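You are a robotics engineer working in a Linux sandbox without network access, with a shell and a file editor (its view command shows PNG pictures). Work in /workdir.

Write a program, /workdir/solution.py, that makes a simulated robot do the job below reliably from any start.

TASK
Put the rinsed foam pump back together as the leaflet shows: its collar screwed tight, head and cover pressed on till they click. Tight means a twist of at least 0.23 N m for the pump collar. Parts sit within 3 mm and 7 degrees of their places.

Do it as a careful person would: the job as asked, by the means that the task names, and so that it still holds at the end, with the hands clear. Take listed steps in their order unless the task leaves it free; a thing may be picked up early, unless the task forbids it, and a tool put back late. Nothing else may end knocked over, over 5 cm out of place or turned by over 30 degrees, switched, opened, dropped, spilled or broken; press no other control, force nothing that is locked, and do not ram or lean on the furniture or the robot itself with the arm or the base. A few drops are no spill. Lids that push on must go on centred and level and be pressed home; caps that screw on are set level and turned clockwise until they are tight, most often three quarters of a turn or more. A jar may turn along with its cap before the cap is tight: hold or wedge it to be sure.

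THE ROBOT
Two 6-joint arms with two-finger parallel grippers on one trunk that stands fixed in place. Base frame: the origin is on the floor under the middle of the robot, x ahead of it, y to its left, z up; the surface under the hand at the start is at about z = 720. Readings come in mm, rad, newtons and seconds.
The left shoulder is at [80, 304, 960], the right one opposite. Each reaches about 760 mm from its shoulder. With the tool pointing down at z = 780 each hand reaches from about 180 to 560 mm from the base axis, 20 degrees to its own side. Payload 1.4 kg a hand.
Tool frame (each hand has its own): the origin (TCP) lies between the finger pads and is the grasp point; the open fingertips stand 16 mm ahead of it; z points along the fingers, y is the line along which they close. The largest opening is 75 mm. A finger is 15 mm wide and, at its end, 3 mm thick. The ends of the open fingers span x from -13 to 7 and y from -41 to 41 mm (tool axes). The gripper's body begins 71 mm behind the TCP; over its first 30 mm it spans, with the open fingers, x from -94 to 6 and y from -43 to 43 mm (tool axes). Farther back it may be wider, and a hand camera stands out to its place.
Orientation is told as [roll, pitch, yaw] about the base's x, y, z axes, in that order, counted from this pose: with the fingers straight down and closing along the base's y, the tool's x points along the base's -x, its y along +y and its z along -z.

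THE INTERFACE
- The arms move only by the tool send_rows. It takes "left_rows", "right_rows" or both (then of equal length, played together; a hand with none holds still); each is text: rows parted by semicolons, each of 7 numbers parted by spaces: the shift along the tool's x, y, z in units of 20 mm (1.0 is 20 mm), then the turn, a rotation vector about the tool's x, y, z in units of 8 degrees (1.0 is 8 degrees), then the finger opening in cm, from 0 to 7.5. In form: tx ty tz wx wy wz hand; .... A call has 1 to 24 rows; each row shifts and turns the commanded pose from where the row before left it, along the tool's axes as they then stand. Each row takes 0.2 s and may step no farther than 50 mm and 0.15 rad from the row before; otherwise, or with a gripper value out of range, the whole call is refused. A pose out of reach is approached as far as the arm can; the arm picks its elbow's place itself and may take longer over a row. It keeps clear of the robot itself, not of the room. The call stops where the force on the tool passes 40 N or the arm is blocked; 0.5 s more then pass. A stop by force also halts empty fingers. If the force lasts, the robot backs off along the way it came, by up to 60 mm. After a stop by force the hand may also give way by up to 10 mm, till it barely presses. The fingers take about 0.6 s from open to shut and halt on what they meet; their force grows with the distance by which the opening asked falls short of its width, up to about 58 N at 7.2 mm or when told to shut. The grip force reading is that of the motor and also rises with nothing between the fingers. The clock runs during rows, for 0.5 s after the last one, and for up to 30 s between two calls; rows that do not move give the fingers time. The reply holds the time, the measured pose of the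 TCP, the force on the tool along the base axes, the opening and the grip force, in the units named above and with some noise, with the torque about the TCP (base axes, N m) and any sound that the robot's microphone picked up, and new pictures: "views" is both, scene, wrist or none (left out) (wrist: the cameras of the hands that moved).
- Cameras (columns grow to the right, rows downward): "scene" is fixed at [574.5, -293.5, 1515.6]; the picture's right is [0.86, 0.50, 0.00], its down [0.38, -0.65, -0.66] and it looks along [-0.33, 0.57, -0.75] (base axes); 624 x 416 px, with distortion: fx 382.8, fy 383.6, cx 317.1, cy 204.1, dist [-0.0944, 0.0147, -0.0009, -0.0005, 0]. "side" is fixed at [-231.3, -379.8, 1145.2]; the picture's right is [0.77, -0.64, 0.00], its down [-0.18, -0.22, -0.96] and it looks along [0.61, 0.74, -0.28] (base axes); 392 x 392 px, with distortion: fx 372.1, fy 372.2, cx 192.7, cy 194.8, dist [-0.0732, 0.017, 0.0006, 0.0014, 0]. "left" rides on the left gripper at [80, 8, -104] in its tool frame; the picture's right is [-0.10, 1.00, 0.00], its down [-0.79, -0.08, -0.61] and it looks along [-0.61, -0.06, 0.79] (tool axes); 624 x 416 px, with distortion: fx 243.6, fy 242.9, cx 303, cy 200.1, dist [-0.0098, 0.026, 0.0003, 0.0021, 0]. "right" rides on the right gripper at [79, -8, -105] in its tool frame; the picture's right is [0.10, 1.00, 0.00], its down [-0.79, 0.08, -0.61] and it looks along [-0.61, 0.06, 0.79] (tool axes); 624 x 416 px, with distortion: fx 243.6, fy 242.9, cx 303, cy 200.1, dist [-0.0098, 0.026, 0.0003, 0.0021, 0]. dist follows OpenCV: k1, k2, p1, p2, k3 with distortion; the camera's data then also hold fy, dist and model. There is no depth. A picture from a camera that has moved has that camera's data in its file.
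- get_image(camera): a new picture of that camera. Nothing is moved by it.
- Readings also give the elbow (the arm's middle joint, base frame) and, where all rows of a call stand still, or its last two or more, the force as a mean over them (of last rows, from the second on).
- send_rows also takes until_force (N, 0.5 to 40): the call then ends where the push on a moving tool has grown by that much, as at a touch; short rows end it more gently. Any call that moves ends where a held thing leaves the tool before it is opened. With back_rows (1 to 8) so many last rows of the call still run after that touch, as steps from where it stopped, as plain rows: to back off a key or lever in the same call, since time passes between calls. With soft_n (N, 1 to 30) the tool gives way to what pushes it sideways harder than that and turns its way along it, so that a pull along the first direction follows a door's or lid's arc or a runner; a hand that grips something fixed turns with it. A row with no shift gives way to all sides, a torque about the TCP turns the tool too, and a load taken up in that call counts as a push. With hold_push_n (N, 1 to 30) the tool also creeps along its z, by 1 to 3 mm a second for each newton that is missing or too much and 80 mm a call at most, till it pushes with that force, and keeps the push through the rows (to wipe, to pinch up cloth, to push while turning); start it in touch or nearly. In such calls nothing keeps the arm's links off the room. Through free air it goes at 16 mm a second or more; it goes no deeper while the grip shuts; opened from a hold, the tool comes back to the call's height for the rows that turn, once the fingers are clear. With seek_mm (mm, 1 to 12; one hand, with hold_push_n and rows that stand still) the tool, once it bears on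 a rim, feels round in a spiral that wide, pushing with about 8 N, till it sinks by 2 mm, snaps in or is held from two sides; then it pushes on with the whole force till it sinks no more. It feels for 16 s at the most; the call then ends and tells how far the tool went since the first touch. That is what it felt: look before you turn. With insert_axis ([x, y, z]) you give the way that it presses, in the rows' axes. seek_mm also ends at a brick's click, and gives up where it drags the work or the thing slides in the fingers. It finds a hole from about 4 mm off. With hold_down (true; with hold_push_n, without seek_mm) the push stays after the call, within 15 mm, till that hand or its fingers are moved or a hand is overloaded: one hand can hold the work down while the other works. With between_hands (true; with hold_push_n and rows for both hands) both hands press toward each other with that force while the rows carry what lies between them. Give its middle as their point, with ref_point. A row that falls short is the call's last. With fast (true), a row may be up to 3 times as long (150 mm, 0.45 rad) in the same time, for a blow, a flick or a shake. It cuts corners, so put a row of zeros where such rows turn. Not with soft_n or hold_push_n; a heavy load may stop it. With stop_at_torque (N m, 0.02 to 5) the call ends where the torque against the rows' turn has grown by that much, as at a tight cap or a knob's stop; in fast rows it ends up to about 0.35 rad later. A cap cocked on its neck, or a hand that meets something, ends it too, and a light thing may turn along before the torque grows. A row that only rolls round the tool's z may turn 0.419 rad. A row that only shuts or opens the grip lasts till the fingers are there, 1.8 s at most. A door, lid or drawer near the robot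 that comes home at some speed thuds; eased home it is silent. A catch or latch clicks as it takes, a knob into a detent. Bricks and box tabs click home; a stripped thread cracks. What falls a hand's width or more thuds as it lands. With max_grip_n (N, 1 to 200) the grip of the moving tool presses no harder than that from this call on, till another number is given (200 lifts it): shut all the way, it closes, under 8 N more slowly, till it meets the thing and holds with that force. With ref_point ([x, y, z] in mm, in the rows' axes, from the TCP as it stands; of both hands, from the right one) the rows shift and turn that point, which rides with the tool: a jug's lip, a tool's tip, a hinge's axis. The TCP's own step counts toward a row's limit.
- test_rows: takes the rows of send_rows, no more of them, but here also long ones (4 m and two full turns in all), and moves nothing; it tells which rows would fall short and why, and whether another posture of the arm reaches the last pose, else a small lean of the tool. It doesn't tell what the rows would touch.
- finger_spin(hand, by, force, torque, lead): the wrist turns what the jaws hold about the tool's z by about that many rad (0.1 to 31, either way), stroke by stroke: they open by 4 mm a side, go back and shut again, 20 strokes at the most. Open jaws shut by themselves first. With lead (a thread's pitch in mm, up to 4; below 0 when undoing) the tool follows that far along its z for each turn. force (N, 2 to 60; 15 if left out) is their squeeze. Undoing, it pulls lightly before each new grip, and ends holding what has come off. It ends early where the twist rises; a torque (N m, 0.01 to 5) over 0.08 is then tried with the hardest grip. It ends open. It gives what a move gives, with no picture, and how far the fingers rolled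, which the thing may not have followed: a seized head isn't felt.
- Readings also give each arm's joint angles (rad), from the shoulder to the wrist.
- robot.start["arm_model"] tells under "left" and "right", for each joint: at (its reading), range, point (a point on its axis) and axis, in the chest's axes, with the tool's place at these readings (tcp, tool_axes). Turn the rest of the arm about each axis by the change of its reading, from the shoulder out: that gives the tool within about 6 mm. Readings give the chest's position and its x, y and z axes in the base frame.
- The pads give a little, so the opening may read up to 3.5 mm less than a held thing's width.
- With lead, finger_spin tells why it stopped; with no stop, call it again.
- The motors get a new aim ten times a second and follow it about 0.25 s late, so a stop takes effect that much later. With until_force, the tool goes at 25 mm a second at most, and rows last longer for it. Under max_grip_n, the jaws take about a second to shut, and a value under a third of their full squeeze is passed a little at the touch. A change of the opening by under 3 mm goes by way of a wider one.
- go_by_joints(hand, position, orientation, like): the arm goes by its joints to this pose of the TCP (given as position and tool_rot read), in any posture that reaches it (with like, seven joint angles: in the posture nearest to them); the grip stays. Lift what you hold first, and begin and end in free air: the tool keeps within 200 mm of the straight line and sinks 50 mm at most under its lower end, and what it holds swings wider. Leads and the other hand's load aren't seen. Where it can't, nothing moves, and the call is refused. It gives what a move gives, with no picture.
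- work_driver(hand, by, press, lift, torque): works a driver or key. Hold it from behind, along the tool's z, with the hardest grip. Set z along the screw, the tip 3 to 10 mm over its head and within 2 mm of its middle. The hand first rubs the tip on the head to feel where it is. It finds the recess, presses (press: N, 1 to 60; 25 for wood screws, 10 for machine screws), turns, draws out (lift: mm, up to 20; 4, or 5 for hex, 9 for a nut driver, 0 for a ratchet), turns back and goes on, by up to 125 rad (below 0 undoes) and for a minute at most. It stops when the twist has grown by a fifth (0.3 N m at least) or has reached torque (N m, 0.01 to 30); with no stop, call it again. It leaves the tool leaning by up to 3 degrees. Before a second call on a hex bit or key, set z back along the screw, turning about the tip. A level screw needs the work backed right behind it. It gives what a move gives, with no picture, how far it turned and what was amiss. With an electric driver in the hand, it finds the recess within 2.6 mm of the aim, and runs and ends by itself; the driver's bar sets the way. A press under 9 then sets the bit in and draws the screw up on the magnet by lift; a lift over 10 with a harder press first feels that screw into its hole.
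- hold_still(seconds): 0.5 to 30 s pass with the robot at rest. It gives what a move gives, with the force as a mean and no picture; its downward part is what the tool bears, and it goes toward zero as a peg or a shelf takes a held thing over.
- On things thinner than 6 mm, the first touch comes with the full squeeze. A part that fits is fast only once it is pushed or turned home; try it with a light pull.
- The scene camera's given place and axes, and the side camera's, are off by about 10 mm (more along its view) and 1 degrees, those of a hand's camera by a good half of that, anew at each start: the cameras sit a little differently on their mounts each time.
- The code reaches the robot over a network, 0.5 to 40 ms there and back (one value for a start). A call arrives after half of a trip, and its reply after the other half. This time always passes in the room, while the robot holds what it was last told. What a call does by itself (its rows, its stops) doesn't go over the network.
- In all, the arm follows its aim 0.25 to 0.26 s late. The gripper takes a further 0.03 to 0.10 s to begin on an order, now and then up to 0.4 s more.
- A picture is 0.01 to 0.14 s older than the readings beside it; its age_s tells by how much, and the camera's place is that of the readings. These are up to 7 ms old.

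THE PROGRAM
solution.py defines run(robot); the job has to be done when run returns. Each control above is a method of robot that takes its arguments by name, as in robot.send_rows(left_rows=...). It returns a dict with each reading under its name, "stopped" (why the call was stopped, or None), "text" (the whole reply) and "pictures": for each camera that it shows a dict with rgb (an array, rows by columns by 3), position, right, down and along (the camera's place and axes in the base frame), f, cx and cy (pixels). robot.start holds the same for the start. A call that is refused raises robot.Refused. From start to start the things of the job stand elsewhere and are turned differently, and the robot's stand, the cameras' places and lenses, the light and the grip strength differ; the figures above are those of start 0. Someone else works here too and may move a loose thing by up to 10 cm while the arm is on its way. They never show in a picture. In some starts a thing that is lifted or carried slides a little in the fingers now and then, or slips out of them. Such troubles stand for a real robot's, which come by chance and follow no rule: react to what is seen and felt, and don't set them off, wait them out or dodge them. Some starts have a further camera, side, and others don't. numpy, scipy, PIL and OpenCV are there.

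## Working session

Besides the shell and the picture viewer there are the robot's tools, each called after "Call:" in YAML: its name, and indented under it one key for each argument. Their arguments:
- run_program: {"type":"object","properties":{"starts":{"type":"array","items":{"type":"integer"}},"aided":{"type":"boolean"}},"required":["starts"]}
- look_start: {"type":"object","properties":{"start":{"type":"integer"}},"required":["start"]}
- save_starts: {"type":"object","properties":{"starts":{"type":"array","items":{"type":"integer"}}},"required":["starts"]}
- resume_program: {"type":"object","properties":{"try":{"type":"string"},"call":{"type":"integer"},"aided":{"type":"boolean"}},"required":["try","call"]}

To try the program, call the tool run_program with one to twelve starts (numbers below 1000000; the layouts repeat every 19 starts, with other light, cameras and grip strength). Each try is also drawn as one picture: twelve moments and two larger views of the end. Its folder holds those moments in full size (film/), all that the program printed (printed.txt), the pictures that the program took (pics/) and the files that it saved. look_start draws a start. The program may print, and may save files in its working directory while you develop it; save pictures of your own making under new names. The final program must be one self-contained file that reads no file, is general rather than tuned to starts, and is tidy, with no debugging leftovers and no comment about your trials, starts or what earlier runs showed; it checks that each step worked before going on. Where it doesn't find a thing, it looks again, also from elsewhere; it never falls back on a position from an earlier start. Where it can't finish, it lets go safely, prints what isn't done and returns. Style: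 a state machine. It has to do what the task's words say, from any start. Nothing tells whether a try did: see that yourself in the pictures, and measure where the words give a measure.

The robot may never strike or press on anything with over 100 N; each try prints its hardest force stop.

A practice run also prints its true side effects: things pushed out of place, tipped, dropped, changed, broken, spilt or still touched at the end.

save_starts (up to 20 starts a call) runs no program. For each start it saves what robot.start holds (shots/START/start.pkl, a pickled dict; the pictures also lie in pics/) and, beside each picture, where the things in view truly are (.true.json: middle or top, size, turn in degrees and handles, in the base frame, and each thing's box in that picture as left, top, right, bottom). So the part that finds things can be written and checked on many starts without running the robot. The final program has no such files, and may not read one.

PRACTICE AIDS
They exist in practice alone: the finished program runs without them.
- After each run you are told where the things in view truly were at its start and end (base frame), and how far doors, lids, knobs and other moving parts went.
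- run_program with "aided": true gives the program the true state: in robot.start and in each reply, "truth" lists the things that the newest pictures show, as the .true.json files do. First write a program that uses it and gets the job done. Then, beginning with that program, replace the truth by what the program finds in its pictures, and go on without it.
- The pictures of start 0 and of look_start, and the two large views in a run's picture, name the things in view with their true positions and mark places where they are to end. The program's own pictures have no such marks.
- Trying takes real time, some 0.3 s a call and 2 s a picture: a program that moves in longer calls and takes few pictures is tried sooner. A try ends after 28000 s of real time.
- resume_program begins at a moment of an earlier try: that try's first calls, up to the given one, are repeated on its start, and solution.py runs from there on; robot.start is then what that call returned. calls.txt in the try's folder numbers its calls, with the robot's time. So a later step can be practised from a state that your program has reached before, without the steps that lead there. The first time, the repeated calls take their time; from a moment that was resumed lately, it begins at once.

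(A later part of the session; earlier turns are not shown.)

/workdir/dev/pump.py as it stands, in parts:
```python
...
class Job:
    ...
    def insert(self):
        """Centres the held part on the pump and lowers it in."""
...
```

View /tmp/m.png

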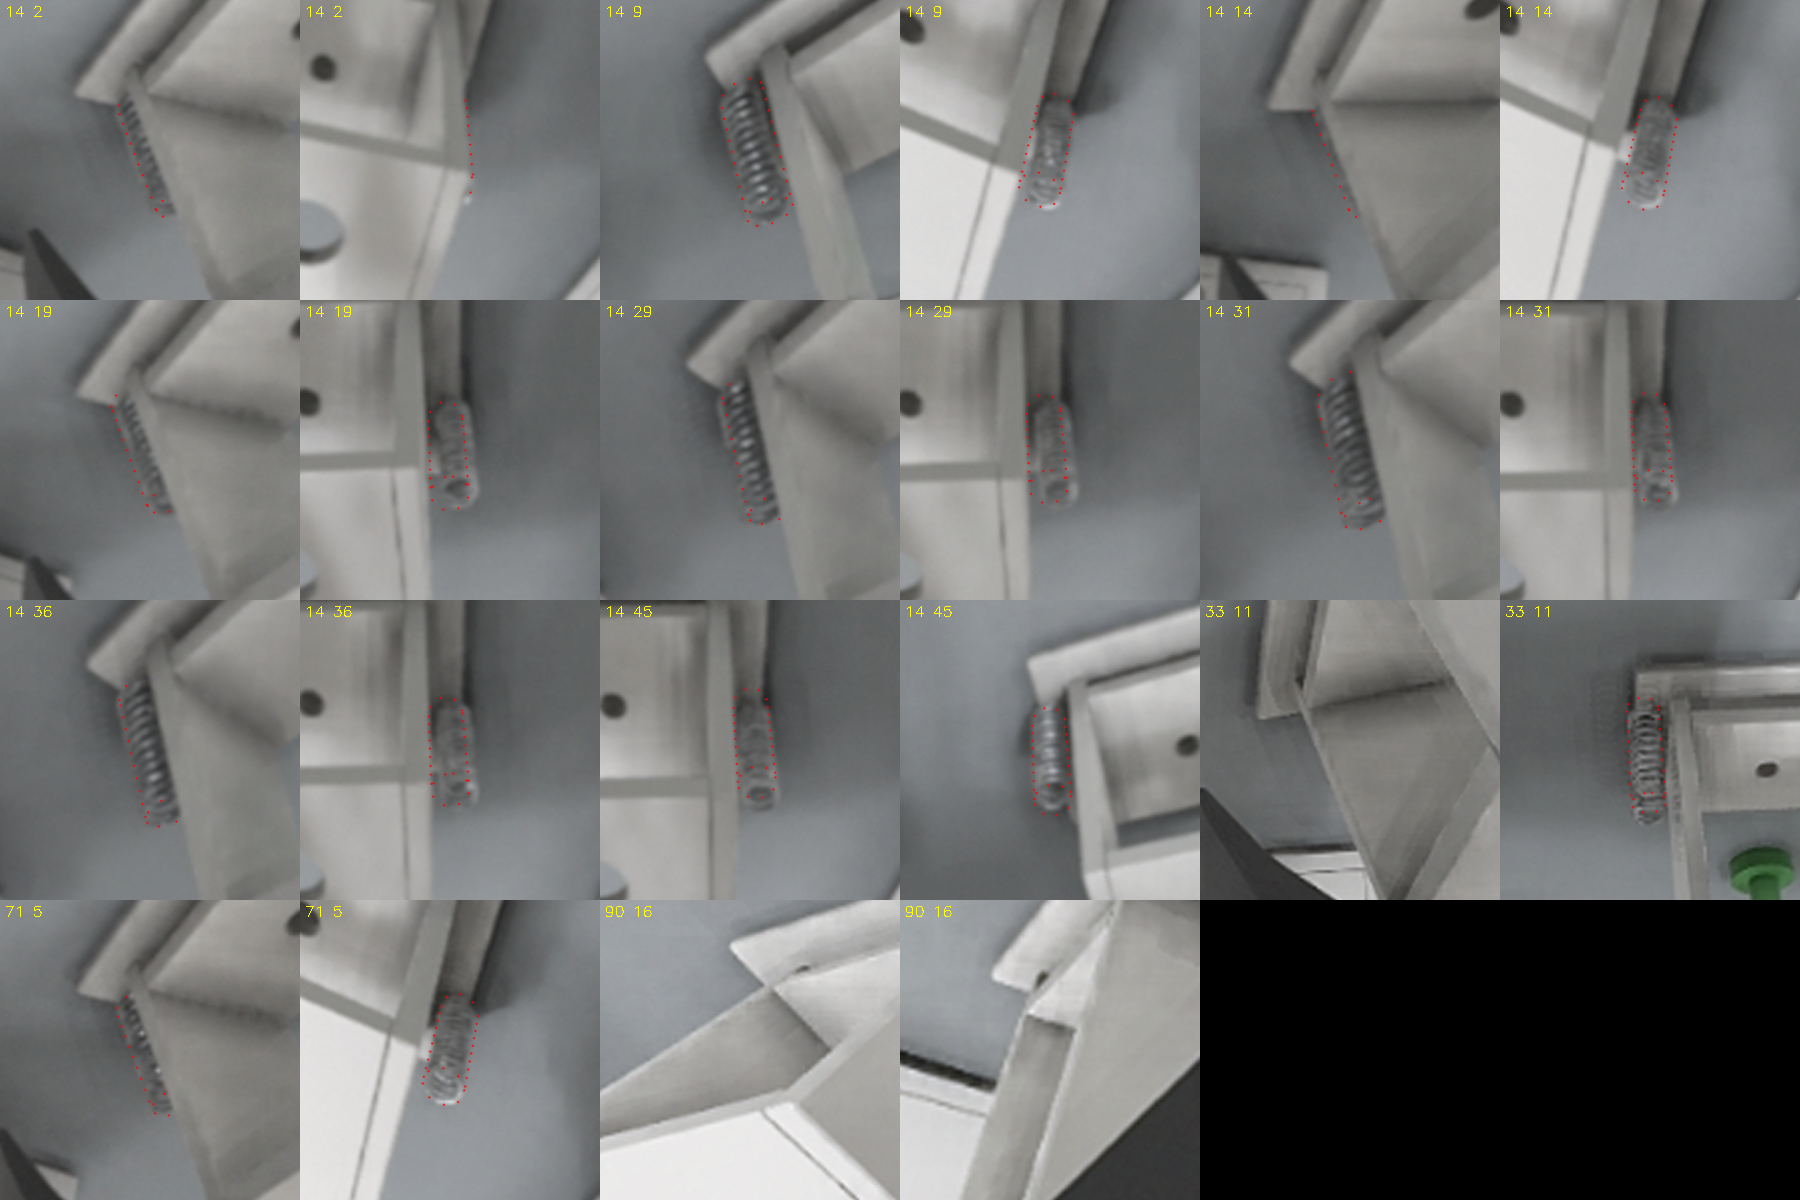

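```bash
cd /workdir; cat > solution.py <<'EOF'
import sys; sys.path.insert(0,'/workdir/dev')
from devrun import run
EOF
rm -rf runs/036_start*/pics runs/037_start*/pics
```

```text
(no output)
```

Call:
run_program:
  starts: [4,6,8,9,10,11,14]
  aided: true

```text
start 4: the program ran to its end; ended at 1124 s after 648 calls; force stops 0; side effects: none; picture: runs/038_start4/film.png
truly, at the start (base frame, mm): pump bottle middle [234.0, 232.0, 779.0], turned -176.0 degrees; pump barrel middle [430.0, 410.0, 732.0], turned 62.0 degrees; pump spring middle [266.0, 386.0, 738.0], turned -112.0 degrees; valve pin middle [270.0, 335.0, 748.0], turned -90.0 degrees; pump piston middle [395.0, 119.0, 743.0], turned 121.0 degrees; foam mesh middle [248.0, 47.0, 730.0], turned 60.0 degrees; pump collar middle [386.0, -51.0, 735.0], turned 79.0 degrees; pump head middle [327.0, 222.0, 734.0], turned 25.0 degrees; pump cover middle [306.0, 74.0, 747.0], turned -24.0 degrees; filter housing middle [255.0, -145.0, 785.0], turned -90.0 degrees; parts holder middle [315.0, 335.0, 762.0], turned -90.0 degrees; filter housing middle [343.0, -145.0, 785.0], turned -90.0 degrees; filter housing middle [431.0, -145.0, 785.0], turned -90.0 degrees; sediment cartridge middle [255.0, -240.0, 777.0], turned -90.0 degrees; carbon cartridge middle [343.0, -240.0, 777.0], turned -90.0 degrees; drip grid middle [177.0, -200.0, 733.0], turned -90.0 degrees
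truly, at the end (base frame, mm): pump bottle middle [416.0, 205.0, 779.0], turned -44.0 degrees; pump barrel middle [417.0, 205.0, 789.0], turned -73.0 degrees; pump spring middle [417.0, 205.0, 800.0], turned -153.0 degrees; valve pin middle [418.0, 205.0, 815.0], turned -109.0 degrees; pump piston middle [417.0, 205.0, 844.0], turned -111.0 degrees; foam mesh middle [416.0, 205.0, 868.0], turned 163.0 degrees; pump collar middle [416.0, 205.0, 841.0], turned 34.0 degrees; pump head middle [419.0, 203.0, 872.0], turned 44.0 degrees; pump cover middle [416.0, 205.0, 867.0], turned 6.0 degrees; sediment cartridge middle [255.0, -240.0, 777.0], turned -90.0 degrees; carbon cartridge middle [343.0, -240.0, 777.0], turned -90.0 degrees; parts holder middle [315.0, 335.0, 762.0], turned -90.0 degrees; filter housing middle [255.0, -145.0, 785.0], turned -90.0 degrees; seal ring middle [195.0, -352.0, 734.0], turned -90.0 degrees; filter housing middle [343.0, -145.0, 785.0], turned -90.0 degrees; ceramic cartridge middle [431.0, -240.0, 777.0], turned -90.0 degrees
setback: the mesh is not where it was
setback: the head's nozzle would be between the fingers
The pump is assembled.
END calls 648 pics 113 real 1681 cpu 148 setbacks 2 MB 333

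start 6: the program ran to its end; ended at 1296 s after 613 calls; force stops 0; side effects: none; picture: runs/038_start6/film.png
truly, at the start (base frame, mm): pump bottle middle [354.0, 456.0, 779.0], turned 85.0 degrees; pump barrel middle [504.0, 267.0, 732.0], turned 159.0 degrees; pump spring middle [306.0, 152.0, 738.0], turned 48.0 degrees; valve pin middle [320.0, 335.0, 748.0], turned -90.0 degrees; pump piston middle [439.0, 2.0, 743.0], turned 41.0 degrees; foam mesh middle [411.0, 252.0, 730.0], turned -80.0 degrees; pump collar middle [294.0, 224.0, 735.0], turned 142.0 degrees; pump head middle [328.0, 74.0, 734.0], turned -124.0 degrees; pump cover middle [463.0, 150.0, 747.0], turned 127.0 degrees; parts holder middle [365.0, 335.0, 762.0], turned -90.0 degrees; filter housing middle [305.0, -145.0, 785.0], turned -90.0 degrees; filter housing middle [393.0, -145.0, 785.0], turned -90.0 degrees; filter housing middle [481.0, -145.0, 785.0], turned -90.0 degrees; sediment cartridge middle [305.0, -240.0, 777.0], turned -90.0 degrees; drip grid middle [227.0, -200.0, 733.0], turned -90.0 degrees; carbon cartridge middle [393.0, -240.0, 777.0], turned -90.0 degrees
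truly, at the end (base frame, mm): pump bottle middle [249.0, 103.0, 779.0], turned 0.0 degrees; pump barrel middle [248.0, 102.0, 789.0], turned 180.0 degrees; pump spring middle [249.0, 103.0, 800.0], turned -32.0 degrees; valve pin middle [249.0, 103.0, 815.0], turned -163.0 degrees; pump piston middle [248.0, 103.0, 844.0], turned -77.0 degrees; foam mesh middle [411.0, 252.0, 730.0], turned -80.0 degrees; pump collar middle [249.0, 103.0, 841.0], turned 163.0 degrees; pump head middle [328.0, 74.0, 734.0], turned -124.0 degrees; pump cover middle [463.0, 150.0, 747.0], turned 127.0 degrees; sediment cartridge middle [305.0, -240.0, 777.0], turned -90.0 degrees; seal ring middle [245.0, -352.0, 734.0], turned -90.0 degrees; carbon cartridge middle [393.0, -240.0, 777.0], turned -90.0 degrees; filter housing middle [305.0, -145.0, 785.0], turned -90.0 degrees; drip grid middle [227.0, -200.0, 733.0], turned -90.0 degrees; seal ring middle [245.0, -440.0, 734.0], turned -90.0 degrees; parts holder middle [365.0, 335.0, 762.0], turned -90.0 degrees
setback: the bottle is nowhere to be seen
setback: the bottle is nowhere to be seen
setback: the bottle is nowhere to be seen
Not done: the mesh is not fitted; the head is not fitted; the cover is not fitted; the col
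END calls 613 pics 132 real 1636 cpu 293 setbacks 11 MB 327

start 8: the program ran to its end; ended at 967 s after 616 calls; force stops 0; side effects: none; picture: runs/038_start8/film.png
truly, at the start (base frame, mm): pump bottle middle [485.0, 137.0, 779.0], turned 121.0 degrees; pump barrel middle [457.0, 2.0, 732.0], turned 32.0 degrees; pump spring middle [319.0, 358.0, 743.0], turned 79.0 degrees; valve pin middle [324.0, 331.0, 748.0], turned -102.0 degrees; pump piston middle [379.0, 56.0, 743.0], turned 88.0 degrees; foam mesh middle [439.0, 208.0, 730.0], turned 35.0 degrees; pump collar middle [311.0, 203.0, 735.0], turned -168.0 degrees; pump head middle [234.0, 195.0, 734.0], turned -156.0 degrees; pump cover middle [317.0, 124.0, 747.0], turned -17.0 degrees; parts holder middle [369.0, 322.0, 762.0], turned -102.0 degrees; filter housing middle [305.0, -195.0, 785.0], turned -90.0 degrees; filter housing middle [393.0, -195.0, 785.0], turned -90.0 degrees; filter housing middle [481.0, -195.0, 785.0], turned -90.0 degrees; drip grid middle [227.0, -250.0, 733.0], turned -90.0 degrees; sediment cartridge middle [305.0, -290.0, 777.0], turned -90.0 degrees; carbon cartridge middle [393.0, -290.0, 777.0], turned -90.0 degrees
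truly, at the end (base frame, mm): pump bottle middle [284.0, 18.0, 779.0], turned -10.0 degrees; pump barrel middle [284.0, 17.0, 789.0], turned 148.0 degrees; pump spring middle [283.0, 17.0, 800.0], turned -132.0 degrees; valve pin middle [283.0, 17.0, 815.0], turned 144.0 degrees; pump piston middle [283.0, 18.0, 844.0], turned 64.0 degrees; foam mesh middle [284.0, 18.0, 868.0], turned 11.0 degrees; pump collar middle [284.0, 18.0, 841.0], turned -176.0 degrees; pump head middle [286.0, 19.0, 872.0], turned 126.0 degrees; pump cover middle [284.0, 18.0, 867.0], turned -86.0 degrees; sediment cartridge middle [305.0, -290.0, 777.0], turned -90.0 degrees; filter housing middle [305.0, -195.0, 785.0], turned -90.0 degrees; carbon cartridge middle [393.0, -290.0, 777.0], turned -90.0 degrees; seal ring middle [245.0, -402.0, 734.0], turned -90.0 degrees; filter housing middle [393.0, -195.0, 785.0], turned -90.0 degrees; drip grid middle [227.0, -250.0, 733.0], turned -90.0 degrees; parts holder middle [368.0, 321.0, 762.0], turned -102.0 degrees
The pump is assembled.
END calls 616 pics 107 real 1558 cpu 142 setbacks 0 MB 327

start 9: the program ran to its end; ended at 1158 s after 712 calls; force stops 0; side effects: none; picture: runs/038_start9/film.png
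truly, at the start (base frame, mm): pump bottle middle [342.0, 370.0, 779.0], turned 75.0 degrees; pump barrel middle [280.0, 329.0, 732.0], turned -95.0 degrees; pump spring middle [367.0, 92.0, 738.0], turned -165.0 degrees; valve pin middle [285.0, 272.0, 748.0], turned -88.0 degrees; pump piston middle [228.0, 159.0, 743.0], turned 21.0 degrees; foam mesh middle [421.0, 196.0, 730.0], turned 176.0 degrees; pump collar middle [245.0, -34.0, 735.0], turned -140.0 degrees; pump head middle [371.0, 22.0, 734.0], turned 170.0 degrees; pump cover middle [340.0, 171.0, 747.0], turned -59.0 degrees; parts holder middle [330.0, 274.0, 762.0], turned -88.0 degrees; filter housing middle [255.0, -195.0, 785.0], turned -90.0 degrees; filter housing middle [343.0, -195.0, 785.0], turned -90.0 degrees; filter housing middle [431.0, -195.0, 785.0], turned -90.0 degrees; leaflet middle [591.0, 193.0, 853.0], turned -88.0 degrees; sediment cartridge middle [255.0, -290.0, 777.0], turned -90.0 degrees; drip grid middle [177.0, -250.0, 733.0], turned -90.0 degrees
truly, at the end (base frame, mm): pump bottle middle [303.0, 99.0, 779.0], turned 59.0 degrees; pump barrel middle [304.0, 98.0, 789.0], turned -113.0 degrees; pump piston middle [304.0, 99.0, 844.0], turned -102.0 degrees; foam mesh middle [304.0, 99.0, 868.0], turned -180.0 degrees; pump collar middle [303.0, 99.0, 841.0], turned -22.0 degrees; pump head middle [301.0, 98.0, 872.0], turned -70.0 degrees; pump cover middle [303.0, 99.0, 867.0], turned -22.0 degrees; sediment cartridge middle [255.0, -290.0, 777.0], turned -90.0 degrees; filter housing middle [255.0, -195.0, 785.0], turned -90.0 degrees; carbon cartridge middle [343.0, -290.0, 777.0], turned -90.0 degrees; filter housing middle [343.0, -195.0, 785.0], turned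 -90.0 degrees; parts holder middle [330.0, 274.0, 762.0], turned -88.0 degrees; seal ring middle [195.0, -402.0, 734.0], turned -90.0 degrees; drip grid middle [177.0, -250.0, 733.0], turned -90.0 degrees; ceramic cartridge middle [431.0, -290.0, 777.0], turned -90.0 degrees; filter housing middle [431.0, -195.0, 785.0], turned -90.0 degrees
setback: the cover has moved
setback: the cover has moved
setback: the cover is not where it was
The pump is assembled.
END calls 712 pics 114 real 1944 cpu 148 setbacks 6 MB 332

start 10: the program ran to its end; ended at 412 s after 204 calls; force stops 0; side effects: none; picture: runs/038_start10/film.png
truly, at the start (base frame, mm): pump bottle middle [584.0, -51.0, 779.0], turned 134.0 degrees; pump barrel middle [464.0, 211.0, 732.0], turned 149.0 degrees; pump spring middle [254.0, 305.0, 727.0], turned 94.0 degrees; valve pin middle [340.0, 318.0, 748.0], turned -90.0 degrees; pump piston middle [405.0, 460.0, 743.0], turned 52.0 degrees; foam mesh middle [421.0, 224.0, 730.0], turned 170.0 degrees; pump collar middle [322.0, 138.0, 735.0], turned 121.0 degrees; pump head middle [503.0, 11.0, 734.0], turned -92.0 degrees; pump cover middle [401.0, 85.0, 747.0], turned -93.0 degrees; seal ring middle [295.0, -352.0, 734.0], turned -90.0 degrees; seal ring middle [295.0, -440.0, 734.0], turned -90.0 degrees; sediment cartridge middle [355.0, -240.0, 777.0], turned -90.0 degrees; seal rest middle [295.0, -440.0, 726.0], turned -90.0 degrees; parts holder middle [385.0, 318.0, 762.0], turned -90.0 degrees; seal ring middle [295.0, -528.0, 734.0], turned -90.0 degrees; carbon cartridge middle [443.0, -240.0, 777.0], turned -90.0 degrees
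truly, at the end (base frame, mm): pump bottle middle [584.0, -51.0, 779.0], turned 134.0 degrees; pump barrel middle [464.0, 211.0, 732.0], turned 149.0 degrees; valve pin middle [340.0, 318.0, 748.0], turned -90.0 degrees; pump piston middle [405.0, 460.0, 743.0], turned 52.0 degrees; foam mesh middle [421.0, 224.0, 730.0], turned 170.0 degrees; pump collar middle [322.0, 138.0, 735.0], turned 121.0 degrees; pump head middle [503.0, 11.0, 734.0], turned -92.0 degrees; pump cover middle [401.0, 85.0, 747.0], turned -93.0 degrees; sediment cartridge middle [355.0, -240.0, 777.0], turned -90.0 degrees; seal ring middle [295.0, -352.0, 734.0], turned -90.0 degrees; parts holder middle [385.0, 318.0, 762.0], turned -90.0 degrees; filter housing middle [355.0, -145.0, 785.0], turned -90.0 degrees; seal ring middle [295.0, -440.0, 734.0], turned -90.0 degrees; drip grid middle [277.0, -200.0, 733.0], turned -90.0 degrees; carbon cartridge middle [443.0, -240.0, 777.0], turned -90.0 degrees; seal rest middle [295.0, -440.0, 726.0], turned -90.0 degrees
setback: the bottle is not where it was
setback: the bottle is not where it was
setback: the bottle is not where it was
Not done: the bottle is not fitted; the barrel is not fitted; the spring is not fitted; th
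END calls 204 pics 53 real 547 cpu 88 setbacks 10 MB 236

start 11: the program ran to its end; ended at 843 s after 505 calls; force stops 0; side effects: none; picture: runs/038_start11/film.png
truly, at the start (base frame, mm): pump bottle middle [478.0, 186.0, 779.0], turned -170.0 degrees; pump barrel middle [290.0, 86.0, 732.0], turned -20.0 degrees; pump spring middle [205.0, 333.0, 738.0], turned 29.0 degrees; valve pin middle [327.0, 347.0, 748.0], turned -82.0 degrees; pump piston middle [347.0, 258.0, 743.0], turned -132.0 degrees; foam mesh middle [411.0, 239.0, 730.0], turned -105.0 degrees; pump collar middle [292.0, -16.0, 735.0], turned -100.0 degrees; pump head middle [237.0, 181.0, 734.0], turned -54.0 degrees; pump cover middle [395.0, -35.0, 747.0], turned -28.0 degrees; filter housing middle [305.0, -145.0, 785.0], turned -90.0 degrees; parts holder middle [372.0, 353.0, 762.0], turned -82.0 degrees; filter housing middle [393.0, -145.0, 785.0], turned -90.0 degrees; filter housing middle [481.0, -145.0, 785.0], turned -90.0 degrees; sediment cartridge middle [305.0, -240.0, 777.0], turned -90.0 degrees; drip grid middle [227.0, -200.0, 733.0], turned -90.0 degrees; carbon cartridge middle [393.0, -240.0, 777.0], turned -90.0 degrees
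truly, at the end (base frame, mm): pump bottle middle [422.0, 125.0, 779.0], turned -85.0 degrees; pump barrel middle [422.0, 125.0, 789.0], turned -147.0 degrees; pump spring middle [422.0, 124.0, 800.0], turned 152.0 degrees; valve pin middle [423.0, 124.0, 815.0], turned -1.0 degrees; pump piston middle [423.0, 125.0, 844.0], turned -75.0 degrees; foam mesh middle [423.0, 125.0, 868.0], turned -132.0 degrees; pump collar middle [422.0, 125.0, 841.0], turned -102.0 degrees; pump head middle [422.0, 122.0, 872.0], turned 0.0 degrees; pump cover middle [422.0, 125.0, 867.0], turned -58.0 degrees; sediment cartridge middle [305.0, -240.0, 777.0], turned -90.0 degrees; seal ring middle [245.0, -352.0, 734.0], turned -90.0 degrees; carbon cartridge middle [393.0, -240.0, 777.0], turned -90.0 degrees; filter housing middle [305.0, -145.0, 785.0], turned -90.0 degrees; parts holder middle [371.0, 353.0, 762.0], turned -82.0 degrees; seal ring middle [245.0, -440.0, 734.0], turned -90.0 degrees; drip grid middle [227.0, -200.0, 733.0], turned -90.0 degrees
The pump is assembled.
END calls 505 pics 96 real 1309 cpu 123 setbacks 0 MB 329

start 14: the program ran to its end; ended at 1227 s after 748 calls; force stops 0; side effects: none; picture: runs/038_start14/film.png
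truly, at the start (base frame, mm): pump bottle middle [332.0, 207.0, 779.0], turned -36.0 degrees; pump barrel middle [392.0, 420.0, 731.0], turned -89.0 degrees; pump spring middle [521.0, 381.0, 743.0], turned -160.0 degrees; valve pin middle [364.0, 362.0, 748.0], turned -78.0 degrees; pump piston middle [450.0, 470.0, 743.0], turned -111.0 degrees; foam mesh middle [508.0, 246.0, 730.0], turned -42.0 degrees; pump collar middle [280.0, 29.0, 735.0], turned -148.0 degrees; pump head middle [394.0, 284.0, 734.0], turned -85.0 degrees; pump cover middle [419.0, 74.0, 747.0], turned -50.0 degrees; filter housing middle [355.0, -145.0, 785.0], turned -90.0 degrees; parts holder middle [408.0, 371.0, 762.0], turned -78.0 degrees; filter housing middle [443.0, -145.0, 785.0], turned -90.0 degrees; drip grid middle [277.0, -200.0, 733.0], turned -90.0 degrees; sediment cartridge middle [355.0, -240.0, 777.0], turned -90.0 degrees; filter housing middle [531.0, -145.0, 785.0], turned -90.0 degrees; carbon cartridge middle [443.0, -240.0, 777.0], turned -90.0 degrees
truly, at the end (base frame, mm): pump bottle middle [342.0, 217.0, 779.0], turned -139.0 degrees; pump barrel middle [341.0, 217.0, 789.0], turned -85.0 degrees; pump piston middle [341.0, 217.0, 844.0], turned 36.0 degrees; foam mesh middle [341.0, 217.0, 868.0], turned -103.0 degrees; pump collar middle [342.0, 217.0, 841.0], turned -39.0 degrees; pump head middle [339.0, 215.0, 872.0], turned -55.0 degrees; pump cover middle [342.0, 217.0, 867.0], turned -120.0 degrees; sediment cartridge middle [355.0, -240.0, 777.0], turned -90.0 degrees; seal ring middle [295.0, -352.0, 734.0], turned -90.0 degrees; filter housing middle [355.0, -145.0, 785.0], turned -90.0 degrees; drip grid middle [277.0, -200.0, 733.0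], turned -90.0 degrees; carbon cartridge middle [443.0, -240.0, 777.0], turned -90.0 degrees; seal ring middle [295.0, -440.0, 734.0], turned -90.0 degrees; seal rest middle [295.0, -440.0, 726.0], turned -90.0 degrees; parts holder middle [399.0, 369.0, 762.0], turned -78.0 degrees; filter housing middle [443.0, -145.0, 785.0], turned -90.0 degrees
setback: a pose is out of the left arm's reach
setback: a pose is out of the left arm's reach
setback: the piston is not where it was
The pump is assembled.
END calls 748 pics 140 real 1801 cpu 183 setbacks 5 MB 333
```

```bash
cd /workdir/runs; grep -v "^    steer" 038_start10/log.txt | cut -c1-150 | head -50; echo ======; grep -v "^    steer" 038_start6/log.txt | cut -c1-170 | sed -n '/SCREW/,$p' | head -70
```

```text
SURVEY bottle call0 real1 sim0
FETCH bottle call36 real193 sim64
  grip l pinch75 play22 aside0 lean0.90 m0.6 goal [280.  10. 779.] [0. 0. 1.]
  001_pick_bottle l d[-2.4  5.6 -0.3] s0.01 tilt0 T[-8.2 -1.3 -0.2] 0
setback: the bottle is not where it was
RECOVER bottle call40 real218 sim101
  002 hunt bottle at [570. -60.] [577.9 -53.9 778.6] s0.65 tilt0 T[-6.1 -2.9 -0.4] 0 T [584. -51. 779.]
  004 study(2) [576.8 -55.6 778.7] s0.80 tilt0 T[-7.2 -4.6 -0.3] 0
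FETCH bottle call54 real248 sim125
  grip l pinch75 play22 aside0 lean0.90 m0.6 goal [280.  10. 779.] [0. 0. 1.]
  005_pick_bottle l d[-2.4  1.4  0. ] s0.03 tilt0 T[-9.7 -3.2 -0.3] 0
setback: the bottle is not where it was
RECOVER bottle call59 real261 sim138
  006 hunt bottle at [570. -60.] [578.5 -54.6 778.5] s0.63 tilt0 T[-5.5 -3.6 -0.5] 0 T [584. -51. 779.]
  008 study(2) [576.8 -56.1 778.6] s0.81 tilt0 T[-7.2 -5.1 -0.4] 0
FETCH bottle call72 real286 sim159
  grip l pinch75 play22 aside0 lean0.90 m0.6 goal [280.  10. 779.] [0. 0. 1.]
  009_pick_bottle l d[-2.4  1.8 -0. ] s0.06 tilt0 T[-9.5 -3.3 -0.4] 0
setback: the bottle is not where it was
RECOVER bottle call77 real299 sim172
  010 hunt bottle at [570. -60.] [578.1 -54.  778.7] s0.64 tilt0 T[-5.9 -3.  -0.3] 0 T [584. -51. 779.]
  012 study(2) [576.9 -55.4 778.8] s0.80 tilt0 T[-7.1 -4.4 -0.2] 0
FETCH bottle call90 real322 sim193
  grip l pinch75 play22 aside0 lean0.90 m0.6 goal [280.  10. 779.] [0. 0. 1.]
  013_pick_bottle l d[-2.6  1.3 -0. ] s0.06 tilt0 T[-9.7 -3.  -0.2] 0
setback: the bottle is not where it was
RECOVER bottle call95 real336 sim206
  014 hunt bottle at [570. -60.] [577.8 -53.3 778.6] s0.64 tilt0 T[-6.2 -2.3 -0.4] 0 T [584. -51. 779.]
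  016 study(2) [577.4 -56.8 778.7] s0.80 tilt0 T[-6.6 -5.8 -0.3] 0
FETCH bottle call108 real358 sim227
  grip l pinch75 play22 aside0 lean0.90 m0.6 goal [280.  10. 779.] [0. 0. 1.]
  017_pick_bottle l d[-3.3  2.7 -0.1] s0.03 tilt0 T[-9.9 -3.1 -0.4] 0
setback: the bottle is not where it was
RECOVER bottle call113 real371 sim240
  018 hunt bottle at [570. -60.] [577.9 -53.5 778.5] s0.67 tilt0 T[-6.1 -2.5 -0.5] 0 T [584. -51. 779.]
  020 study(2) [576.7 -55.  778.8] s0.80 tilt0 T[-7.3 -4.  -0.2] 0
FETCH bottle call125 real392 sim260
  grip l pinch75 play22 aside0 lean0.90 m0.6 goal [280.  10. 779.] [0. 0. 1.]
  021_pick_bottle l d[-2.5  0.8 -0.2] s0.04 tilt0 T[-9.8 -3.2 -0.4] 0
setback: the bottle is not where it was
RECOVER bottle call130 real402 sim273
  022 hunt bottle at [570. -60.] [578.  -53.4 778.7] s0.64 tilt0 T[-6.  -2.4 -0.3] 0 T [584. -51. 779.]
  024 study(2) [576.6 -54.5 778.7] s0.80 tilt0 T[-7.4 -3.5 -0.3] 0
FETCH bottle call143 real423 sim293
  grip l pinch111 play22 aside0 lean0.90 m0.6 goal [280.  10. 779.] [0. 0. 1.]
  025_pick_bottle l d[-3.   0.7 -1. ] s0.16 tilt0 T[-10.4  -2.8  -1.3] 0
setback: the bottle is not where it was
RECOVER bottle call148 real434 sim306
  026 hunt bottle at [570. -60.] [578.4 -54.1 778.6] s0.65 tilt0 T[-5.6 -3.1 -0.4] 0 T [584. -51. 779.]
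  028 study(2) [576.8 -55.2 778.9] s0.78 tilt0 T[-7.2 -4.2 -0.1] 0
======
SCREW mesh call349 real839 sim590
  045_seen_collar l d[1.7 1.7 0.1] s2.41 tilt0 T[14.3 -3.9  0.3] 0
  gap 49.5 50.8
  spun [  0.8  -4.9 129. ] [ 1.1 -1.   9.4] 0.06
  spun [ -0.8  -6.3 128.1] [ 0.4 -1.1  9.5] 0.07
  spun [ -0.4  -5.  127.6] [-2.  -3.5  7.7] 0.06
  spun [ 10.6   1.7 127.2] [ 0.6 -1.   7.8] 0.03
  046_seen_collar l d[-0.1  2.3  0.1] s2.34 tilt0 T[15.8 -5.8  2.3] 0
  gap 49.9 50.8
  spun [ -0.2  -2.5 127.3] [ 1.5 -1.6  9.6] 0.09
  spun [ -0.4  -3.1 126.7] [ 0.2 -1.6 10.2] 0.07
  spun [  0.7  -2.  125.6] [ 1.8 -2.8  8.9] 0.07
  spun [  7.7  -1.7 125.1] [ 0.  -0.6  8.8] 0.04
  047_seen_collar l d[-1.3 -0.6 -0.1] s2.25 tilt0 T[14.1 -6.1  5.1] 0
  gap 50.0 50.8
  spun [ -1.7  -3.4 125.5] [ 3.2 -0.2  8.7] 0.01
  spun [ -1.4  -2.7 124.6] [-0.6 -0.9  9. ] 0.03
  spun [ -1.3  -2.5 123.9] [ 0.8 -3.2 11. ] 0.16
CHECK_COLLAR mesh call396 real983 sim681
  048_cmp_collar m1.5/0.8/1.0/0.8 CHECK -1.2 tilt0.8 bot0.85 pis0.77 col0.93 T 0.0 tilt0
LIFT_PUMP mesh call400 real993 sim691
  049_seen_collar l d[1.3 1.7 0.1] s2.51 tilt0 T[14.4 -5.   0.1] 0
  gap 49.5 50.8
   [412] stopped in row 10 (left hand): the held thing left the tool; the commanded pose is now the measured one
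setback: the collar left the fingers
RECOVER mesh call412 real1025 sim720
FIND_PUMP mesh call412 real1025 sim720
  050 hunt bottle at [270. 100.] None T [249. 103. 779.]
  051 hunt bottle at [230. 100.] None T [249. 103. 779.]
  052 hunt bottle at [190.  80.] None T [249. 103. 779.]
  053 hunt bottle at [390. 160.] None T [249. 103. 779.]
  054 hunt bottle at [230.  60.] None T [249. 103. 779.]
  055 hunt bottle at [250. -80.] None T [249. 103. 779.]
  056 hunt bottle at [450. 120.] None T [249. 103. 779.]
  057 hunt bottle at [370. 200.] None T [249. 103. 779.]
  058 hunt bottle at [250. 380.] [214.2 351.3 779. ] s0.36 tilt0 T[-34.8 248.3   0. ] 0 T [249. 103. 779.]
  060 study(2) None
  061 hunt bottle at [450. 420.] None T [249. 103. 779.]
  062 hunt bottle at [570. -80.] None T [249. 103. 779.]
  063 hunt bottle at [ 230. -120.] None T [249. 103. 779.]
  064 hunt bottle at [570. 480.] None T [249. 103. 779.]
  065 hunt bottle at [ 530. -100.] None T [249. 103. 779.]
  066 hunt bottle at [330. 500.] None T [249. 103. 779.]
  067 hunt bottle at [510. 120.] None T [249. 103. 779.]
setback: the bottle is nowhere to be seen
RECOVER mesh call478 real1245 sim923
FIND_PUMP mesh call478 real1245 sim923
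  068 hunt bottle at [270. 100.] [285.6 191.7 750.8] s0.35 tilt95 T[ 36.6  88.7 -28.2] 0 T [249. 103. 779.]
  070 study(2) None
  071 hunt bottle at [230.  80.] None T [249. 103. 779.]
  072 hunt bottle at [190.  80.] None T [249. 103. 779.]
  073 hunt bottle at [350.  40.] None T [249. 103. 779.]
  074 hunt bottle at [450. 100.] None T [249. 103. 779.]
  075 hunt bottle at [210. 120.] None T [249. 103. 779.]
  076 hunt bottle at [370. 400.] None T [249. 103. 779.]
  077 hunt bottle at [570. 480.] None T [249. 103. 779.]
  078 hunt bottle at [410. 160.] None T [249. 103. 779.]
  079 hunt bottle at [570. -80.] None T [249. 103. 779.]
  080 hunt bottle at [ 570. -120.] None T [249. 103. 779.]
  081 hunt bottle at [210. 520.] None T [249. 103. 779.]
  082 hunt bottle at [530. 360.] None T [249. 103. 779.]
  083 hunt bottle at [230. 280.] None T [249. 103. 779.]
  084 hunt bottle at [190.  80.] None T [249. 103. 779.]
  085 hunt bottle at [450. 160.] None T [249. 103. 779.]
setback: the bottle is nowhere to be seen
RECOVER mesh call550 real1441 sim1119
FIND_PUMP mesh call550 real1441 sim1119
  086 hunt bottle at [270. 100.] None T [249. 103. 779.]
  087 hunt bottle at [230. 100.] None T [249. 103. 779.]
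  088 hunt bottle at [190.  80.] None T [249. 103. 779.]
```

```bash
cd /workdir/runs; for s in 4 9 14; do echo == $s; grep -B7 -A4 "^setback" 038_start$s/log.txt | grep -v "^    steer" | cut -c1-150; grep "PEER" 038_start$s/log.txt; done
```

```text
== 4
LOWER_PUMP mesh call413 real1143 sim733
CHECK_COLLAR mesh call429 real1203 sim759
  043_cmp_collar m1.7/0.8/1.3/0.8 CHECK -1.2 tilt1.0 bot0.82 pis0.80 col0.94 T 0.0 tilt0
FETCH mesh call433 real1213 sim767
  grip l pinch18 play22 aside0 lean0.07 m1.7 
  044_pick_mesh l d[10.  14.3 -0. ] s0.02 tilt0 T[-4.8 71.9  4. ] 90
setback: the mesh is not where it was
RECOVER mesh call440 real1229 sim786
  045 hunt mesh at [230.  40.] [246.9 -16.7 724.7] s0.72 tilt95 T[-8.1 -6.7 -1.3] 90 T [255. -10. 726.]
  047 study(2) [250.7 -15.  726.6] s0.56 tilt88 T[-4.3 -5.   0.6] 90
  049 study(2) [248.8  -6.7 727.7] s0.80 tilt95 T[-6.2  3.3  1.7] 90
--
CHECK mesh call534 real1398 sim952
  059_cmp_mesh m1.7/0.7/1.3/0.7 CHECK -0.2 tilt0.1 bot0.47 pis0.88 col0.78 mes0.90 T 0.0 tilt1
FETCH head call535 real1401 sim952
  grip l pinch23 play22 aside0 lean0.07 m1.9 
  060_pick_head l d[ 7.8 -2.9  0. ] s0.40 tilt0 T[-0.7  1.8 -0.6] 0
  nozzle [ 0.3 -0.9  0. ]
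setback: the head's nozzle would be between the fingers
RECOVER head call542 real1414 sim971
FETCH head call544 real1416 sim974
  grip l pinch23 play22 aside0 lean0.15 m1.5 
  061_pick_head l d[-0.4  1.4 -0.1] s0.45 tilt0 T[-1.2  3.2 -0.8] 0
  021_peer_spring PEER [ 0.4 -0.1  0. ] T[-4.1  5.3  0. ] 0
  026_peer_pin PEER [-0.6 -1.1  0. ] T[-2.7  7.1  0. ] 0
== 9
  gap 44.7 50.8
setback: the collar is not between the fingers
RECOVER mesh call459 real1313 sim738
LOWER_PUMP mesh call459 real1313 sim738
CHECK_COLLAR mesh call473 real1368 sim766
--
   [606] heard: snap
CHECK head call612 real1756 sim1000
  056_cmp_head m2.0/0.7/0.8/0.8 CHECK 0.9 tilt2.0 bot0.83 pis0.00 col0.90 mes0.00 hea0.72 T 0.3 tilt1
FETCH cover call613 real1760 sim1000
  grip l pinch33 play22 aside0 lean0.00 m1.8 
  057_pick_cover l d[-10.5   9.5   0. ] s0.43 tilt0 T[-52.3  41.3  -1.8] 0
setback: the cover has moved
RECOVER cover call618 real1772 sim1012
FETCH cover call620 real1774 sim1015
  grip l pinch33 play22 aside0 lean0.15 m1.5 
  058_pick_cover l d[-17.5 -11.3  -0.2] s0.38 tilt0 T[-69.9  30.   -2. ] 0
setback: the cover has moved
RECOVER cover call623 real1779 sim1018
FETCH cover call625 real1782 sim1022
  grip l pinch33 play22 aside0 lean0.07 m1.5 
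  059_pick_cover l d[ -7.  -14.3  -0.5] s0.44 tilt0 T[-76.8  15.7  -2.5] 0
setback: the cover has moved
RECOVER cover call628 real1787 sim1025
FETCH cover call630 real1790 sim1028
  grip l pinch33 play22 aside0 lean0.00 m1.2 
  060_pick_cover l d[15. 12.  0.] s0.37 tilt0 T[-61.9  27.7  -2.4] 0
setback: the cover has moved
RECOVER cover call633 real1796 sim1032
FETCH cover call635 real1798 sim1035
  grip l pinch33 play22 aside0 lean0.00 m1.6 
  061_pick_cover l d[ 0.5 -1.7  0.1] s0.52 tilt0 T[-61.3  26.   -2.3] 0
  062_pick_cover l d[ 5.7 -3.3 -0.2] s0.27 tilt0 T[-55.6  22.7  -2.5] 0
setback: the cover is not where it was
RECOVER cover call642 real1808 sim1044
  063 hunt cover at [330. 180.] [413.1 145.8 747.9] s0.63 tilt0 T[18.1  1.8  0.9] 0 T [395. 144. 747.]
  065 study(2) [411.5 148.4 749. ] s0.76 tilt0 T[16.5  4.4  2. ] 0
FETCH cover call657 real1839 sim1078
  021_peer_spring PEER [0.4 0.1 0. ] T[15.3  2.4  0. ] 0
  026_peer_pin PEER [ 1. -1.  0.] T[15.1  4.2  0. ] 0
== 14
  align 1.52 [-2.  -3.3 -1. ]
  014 study(2) [529.  372.1 743. ] s0.57 tilt0 T[ 8.  -8.9  0. ] 0
FETCH spring call155 real468 sim251
  grip l pinch32 play22 aside-3 lean0.07 m-2.3 
  align 1.51 [-0.3 -0.7 -2.1]
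  align 1.51 [ 0.3 -1.3 -1.9]
   [162] stopped in row 8 (left hand): the force on the tool changed by as much as was asked; the commanded pose now lies on the row's line, as far al
setback: a finger met something at the spring
RECOVER spring call162 real486 sim267
  align 1.34 [ 1.3 -2.1  0.4]
  align 1.13 [-1.3 -2.7 -1.4]
  018 study(2) [529.2 379.7 737.9] s0.61 tilt0 T[ 8.2 -2.3 -5.1] 0
FETCH spring call171 real506 sim283
  grip l pinch32 play22 aside-3 lean0.07 m-3.8 
  align 1.51 [ 0.3 -3.  -1.9]
  align 1.51 [ 0.3 -3.  -1.3]
  align 1.36 [ 1.3 -2.7 -1. ]
  gap 0.2 10.0
setback: the spring is not between the fingers
RECOVER spring call187 real539 sim311
  align 0.0 [ 7.2 -0.8  1.2]
  022 hunt spring at [550. 380.] None T [533. 421. 725.]
  align 1.51 [ 5.6 -4.9 -1.2]
  023 hunt spring at [530. 420.] [546.7 410.5 725. ] s0.62 tilt91 T[ 13.7 -10.5  -0. ] 90 T [533. 421. 725.]
  025 study(2) [541.8 413.  727.2] s0.75 tilt92 T[ 8.8 -8.   2.2] 90
  027 study(2) [541.6 415.8 726.1] s0.77 tilt86 T[ 8.6 -5.2  1.1] 90
FETCH spring call209 real590 sim350
  grip l pinch18 play22 aside0 lean1.35 m0.9 goal [260.  130.5 724.9] [0. 1. 0.]
  028_pick_spring l d[ 3.4  1.3 -0.7] s0.65 tilt82 T[12.  -4.   0.4] 90
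  029_pick_spring l d[ 4.5 -2.6 -0.1] s0.55 tilt81 T[16.5 -6.6  0.3] 90
setback: a pose is out of the left arm's reach
RECOVER spring call217 real607 sim368
  031 study(2) [542.6 412.9 726.5] s0.70 tilt88 T[ 9.6 -8.1  1.5] 90
FETCH spring call227 real626 sim384
  grip l pinch18 play22 aside0 lean1.50 m0.8 goal [260.  130.5 724.9] [0. 1. 0.]
  032_pick_spring l d[-1.   2.3 -0.9] s0.68 tilt90 T[ 8.5 -5.8  0.6] 90
  033_pick_spring l d[ 0.2 -0.6  0.4] s0.62 tilt86 T[ 8.7 -6.5  1. ] 90
setback: a pose is out of the left arm's reach
RECOVER spring call236 real647 sim403
  035 study(2) [541.1 413.7 726.4] s0.78 tilt90 T[ 8.1 -7.3  1.4] 90
FETCH spring call245 real665 sim417
  grip l pinch18 play22 aside0 lean1.35 m0.8 goal [260.  130.5 724.9] [0. 1. 0.]
--
CHECK pin call357 real893 sim610
  050_seen_barrel l d[ 1. -1. -0.] s1.81 tilt0 T[ 7.2 -4.4 -0. ] 0
  bore 67.75 447.25
  050_peer_pin PEER [-0.4 -1.1  0. ] T[ 7.2 -3.4  0. ] 0
FETCH piston call362 real903 sim622
  grip l pinch38 play22 aside0 lean0.00 m1.7 
  051_pick_piston l d[-8.2 -5.1  0. ] s0.01 tilt0 T[-81.1 -37.3   0.6] 0
setback: the piston is not where it was
RECOVER piston call366 real913 sim633
  052 hunt piston at [470. 460.] None T [535. 497. 743.]
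  053 hunt piston at [510. 460.] [544.1 490.7 742.9] s0.64 tilt0 T[ 9.1 -6.3 -0.1] 0 T [535. 497. 743.]
  055 study(2) [546.1 489.5 743.4] s0.58 tilt0 T[11.1 -7.5  0.4] 0
  045_peer_spring PEER [-0.  -0.6  0. ] T[ 6.1 -6.1  0. ] 0
  050_peer_pin PEER [-0.4 -1.1  0. ] T[ 7.2 -3.4  0. ] 0
```

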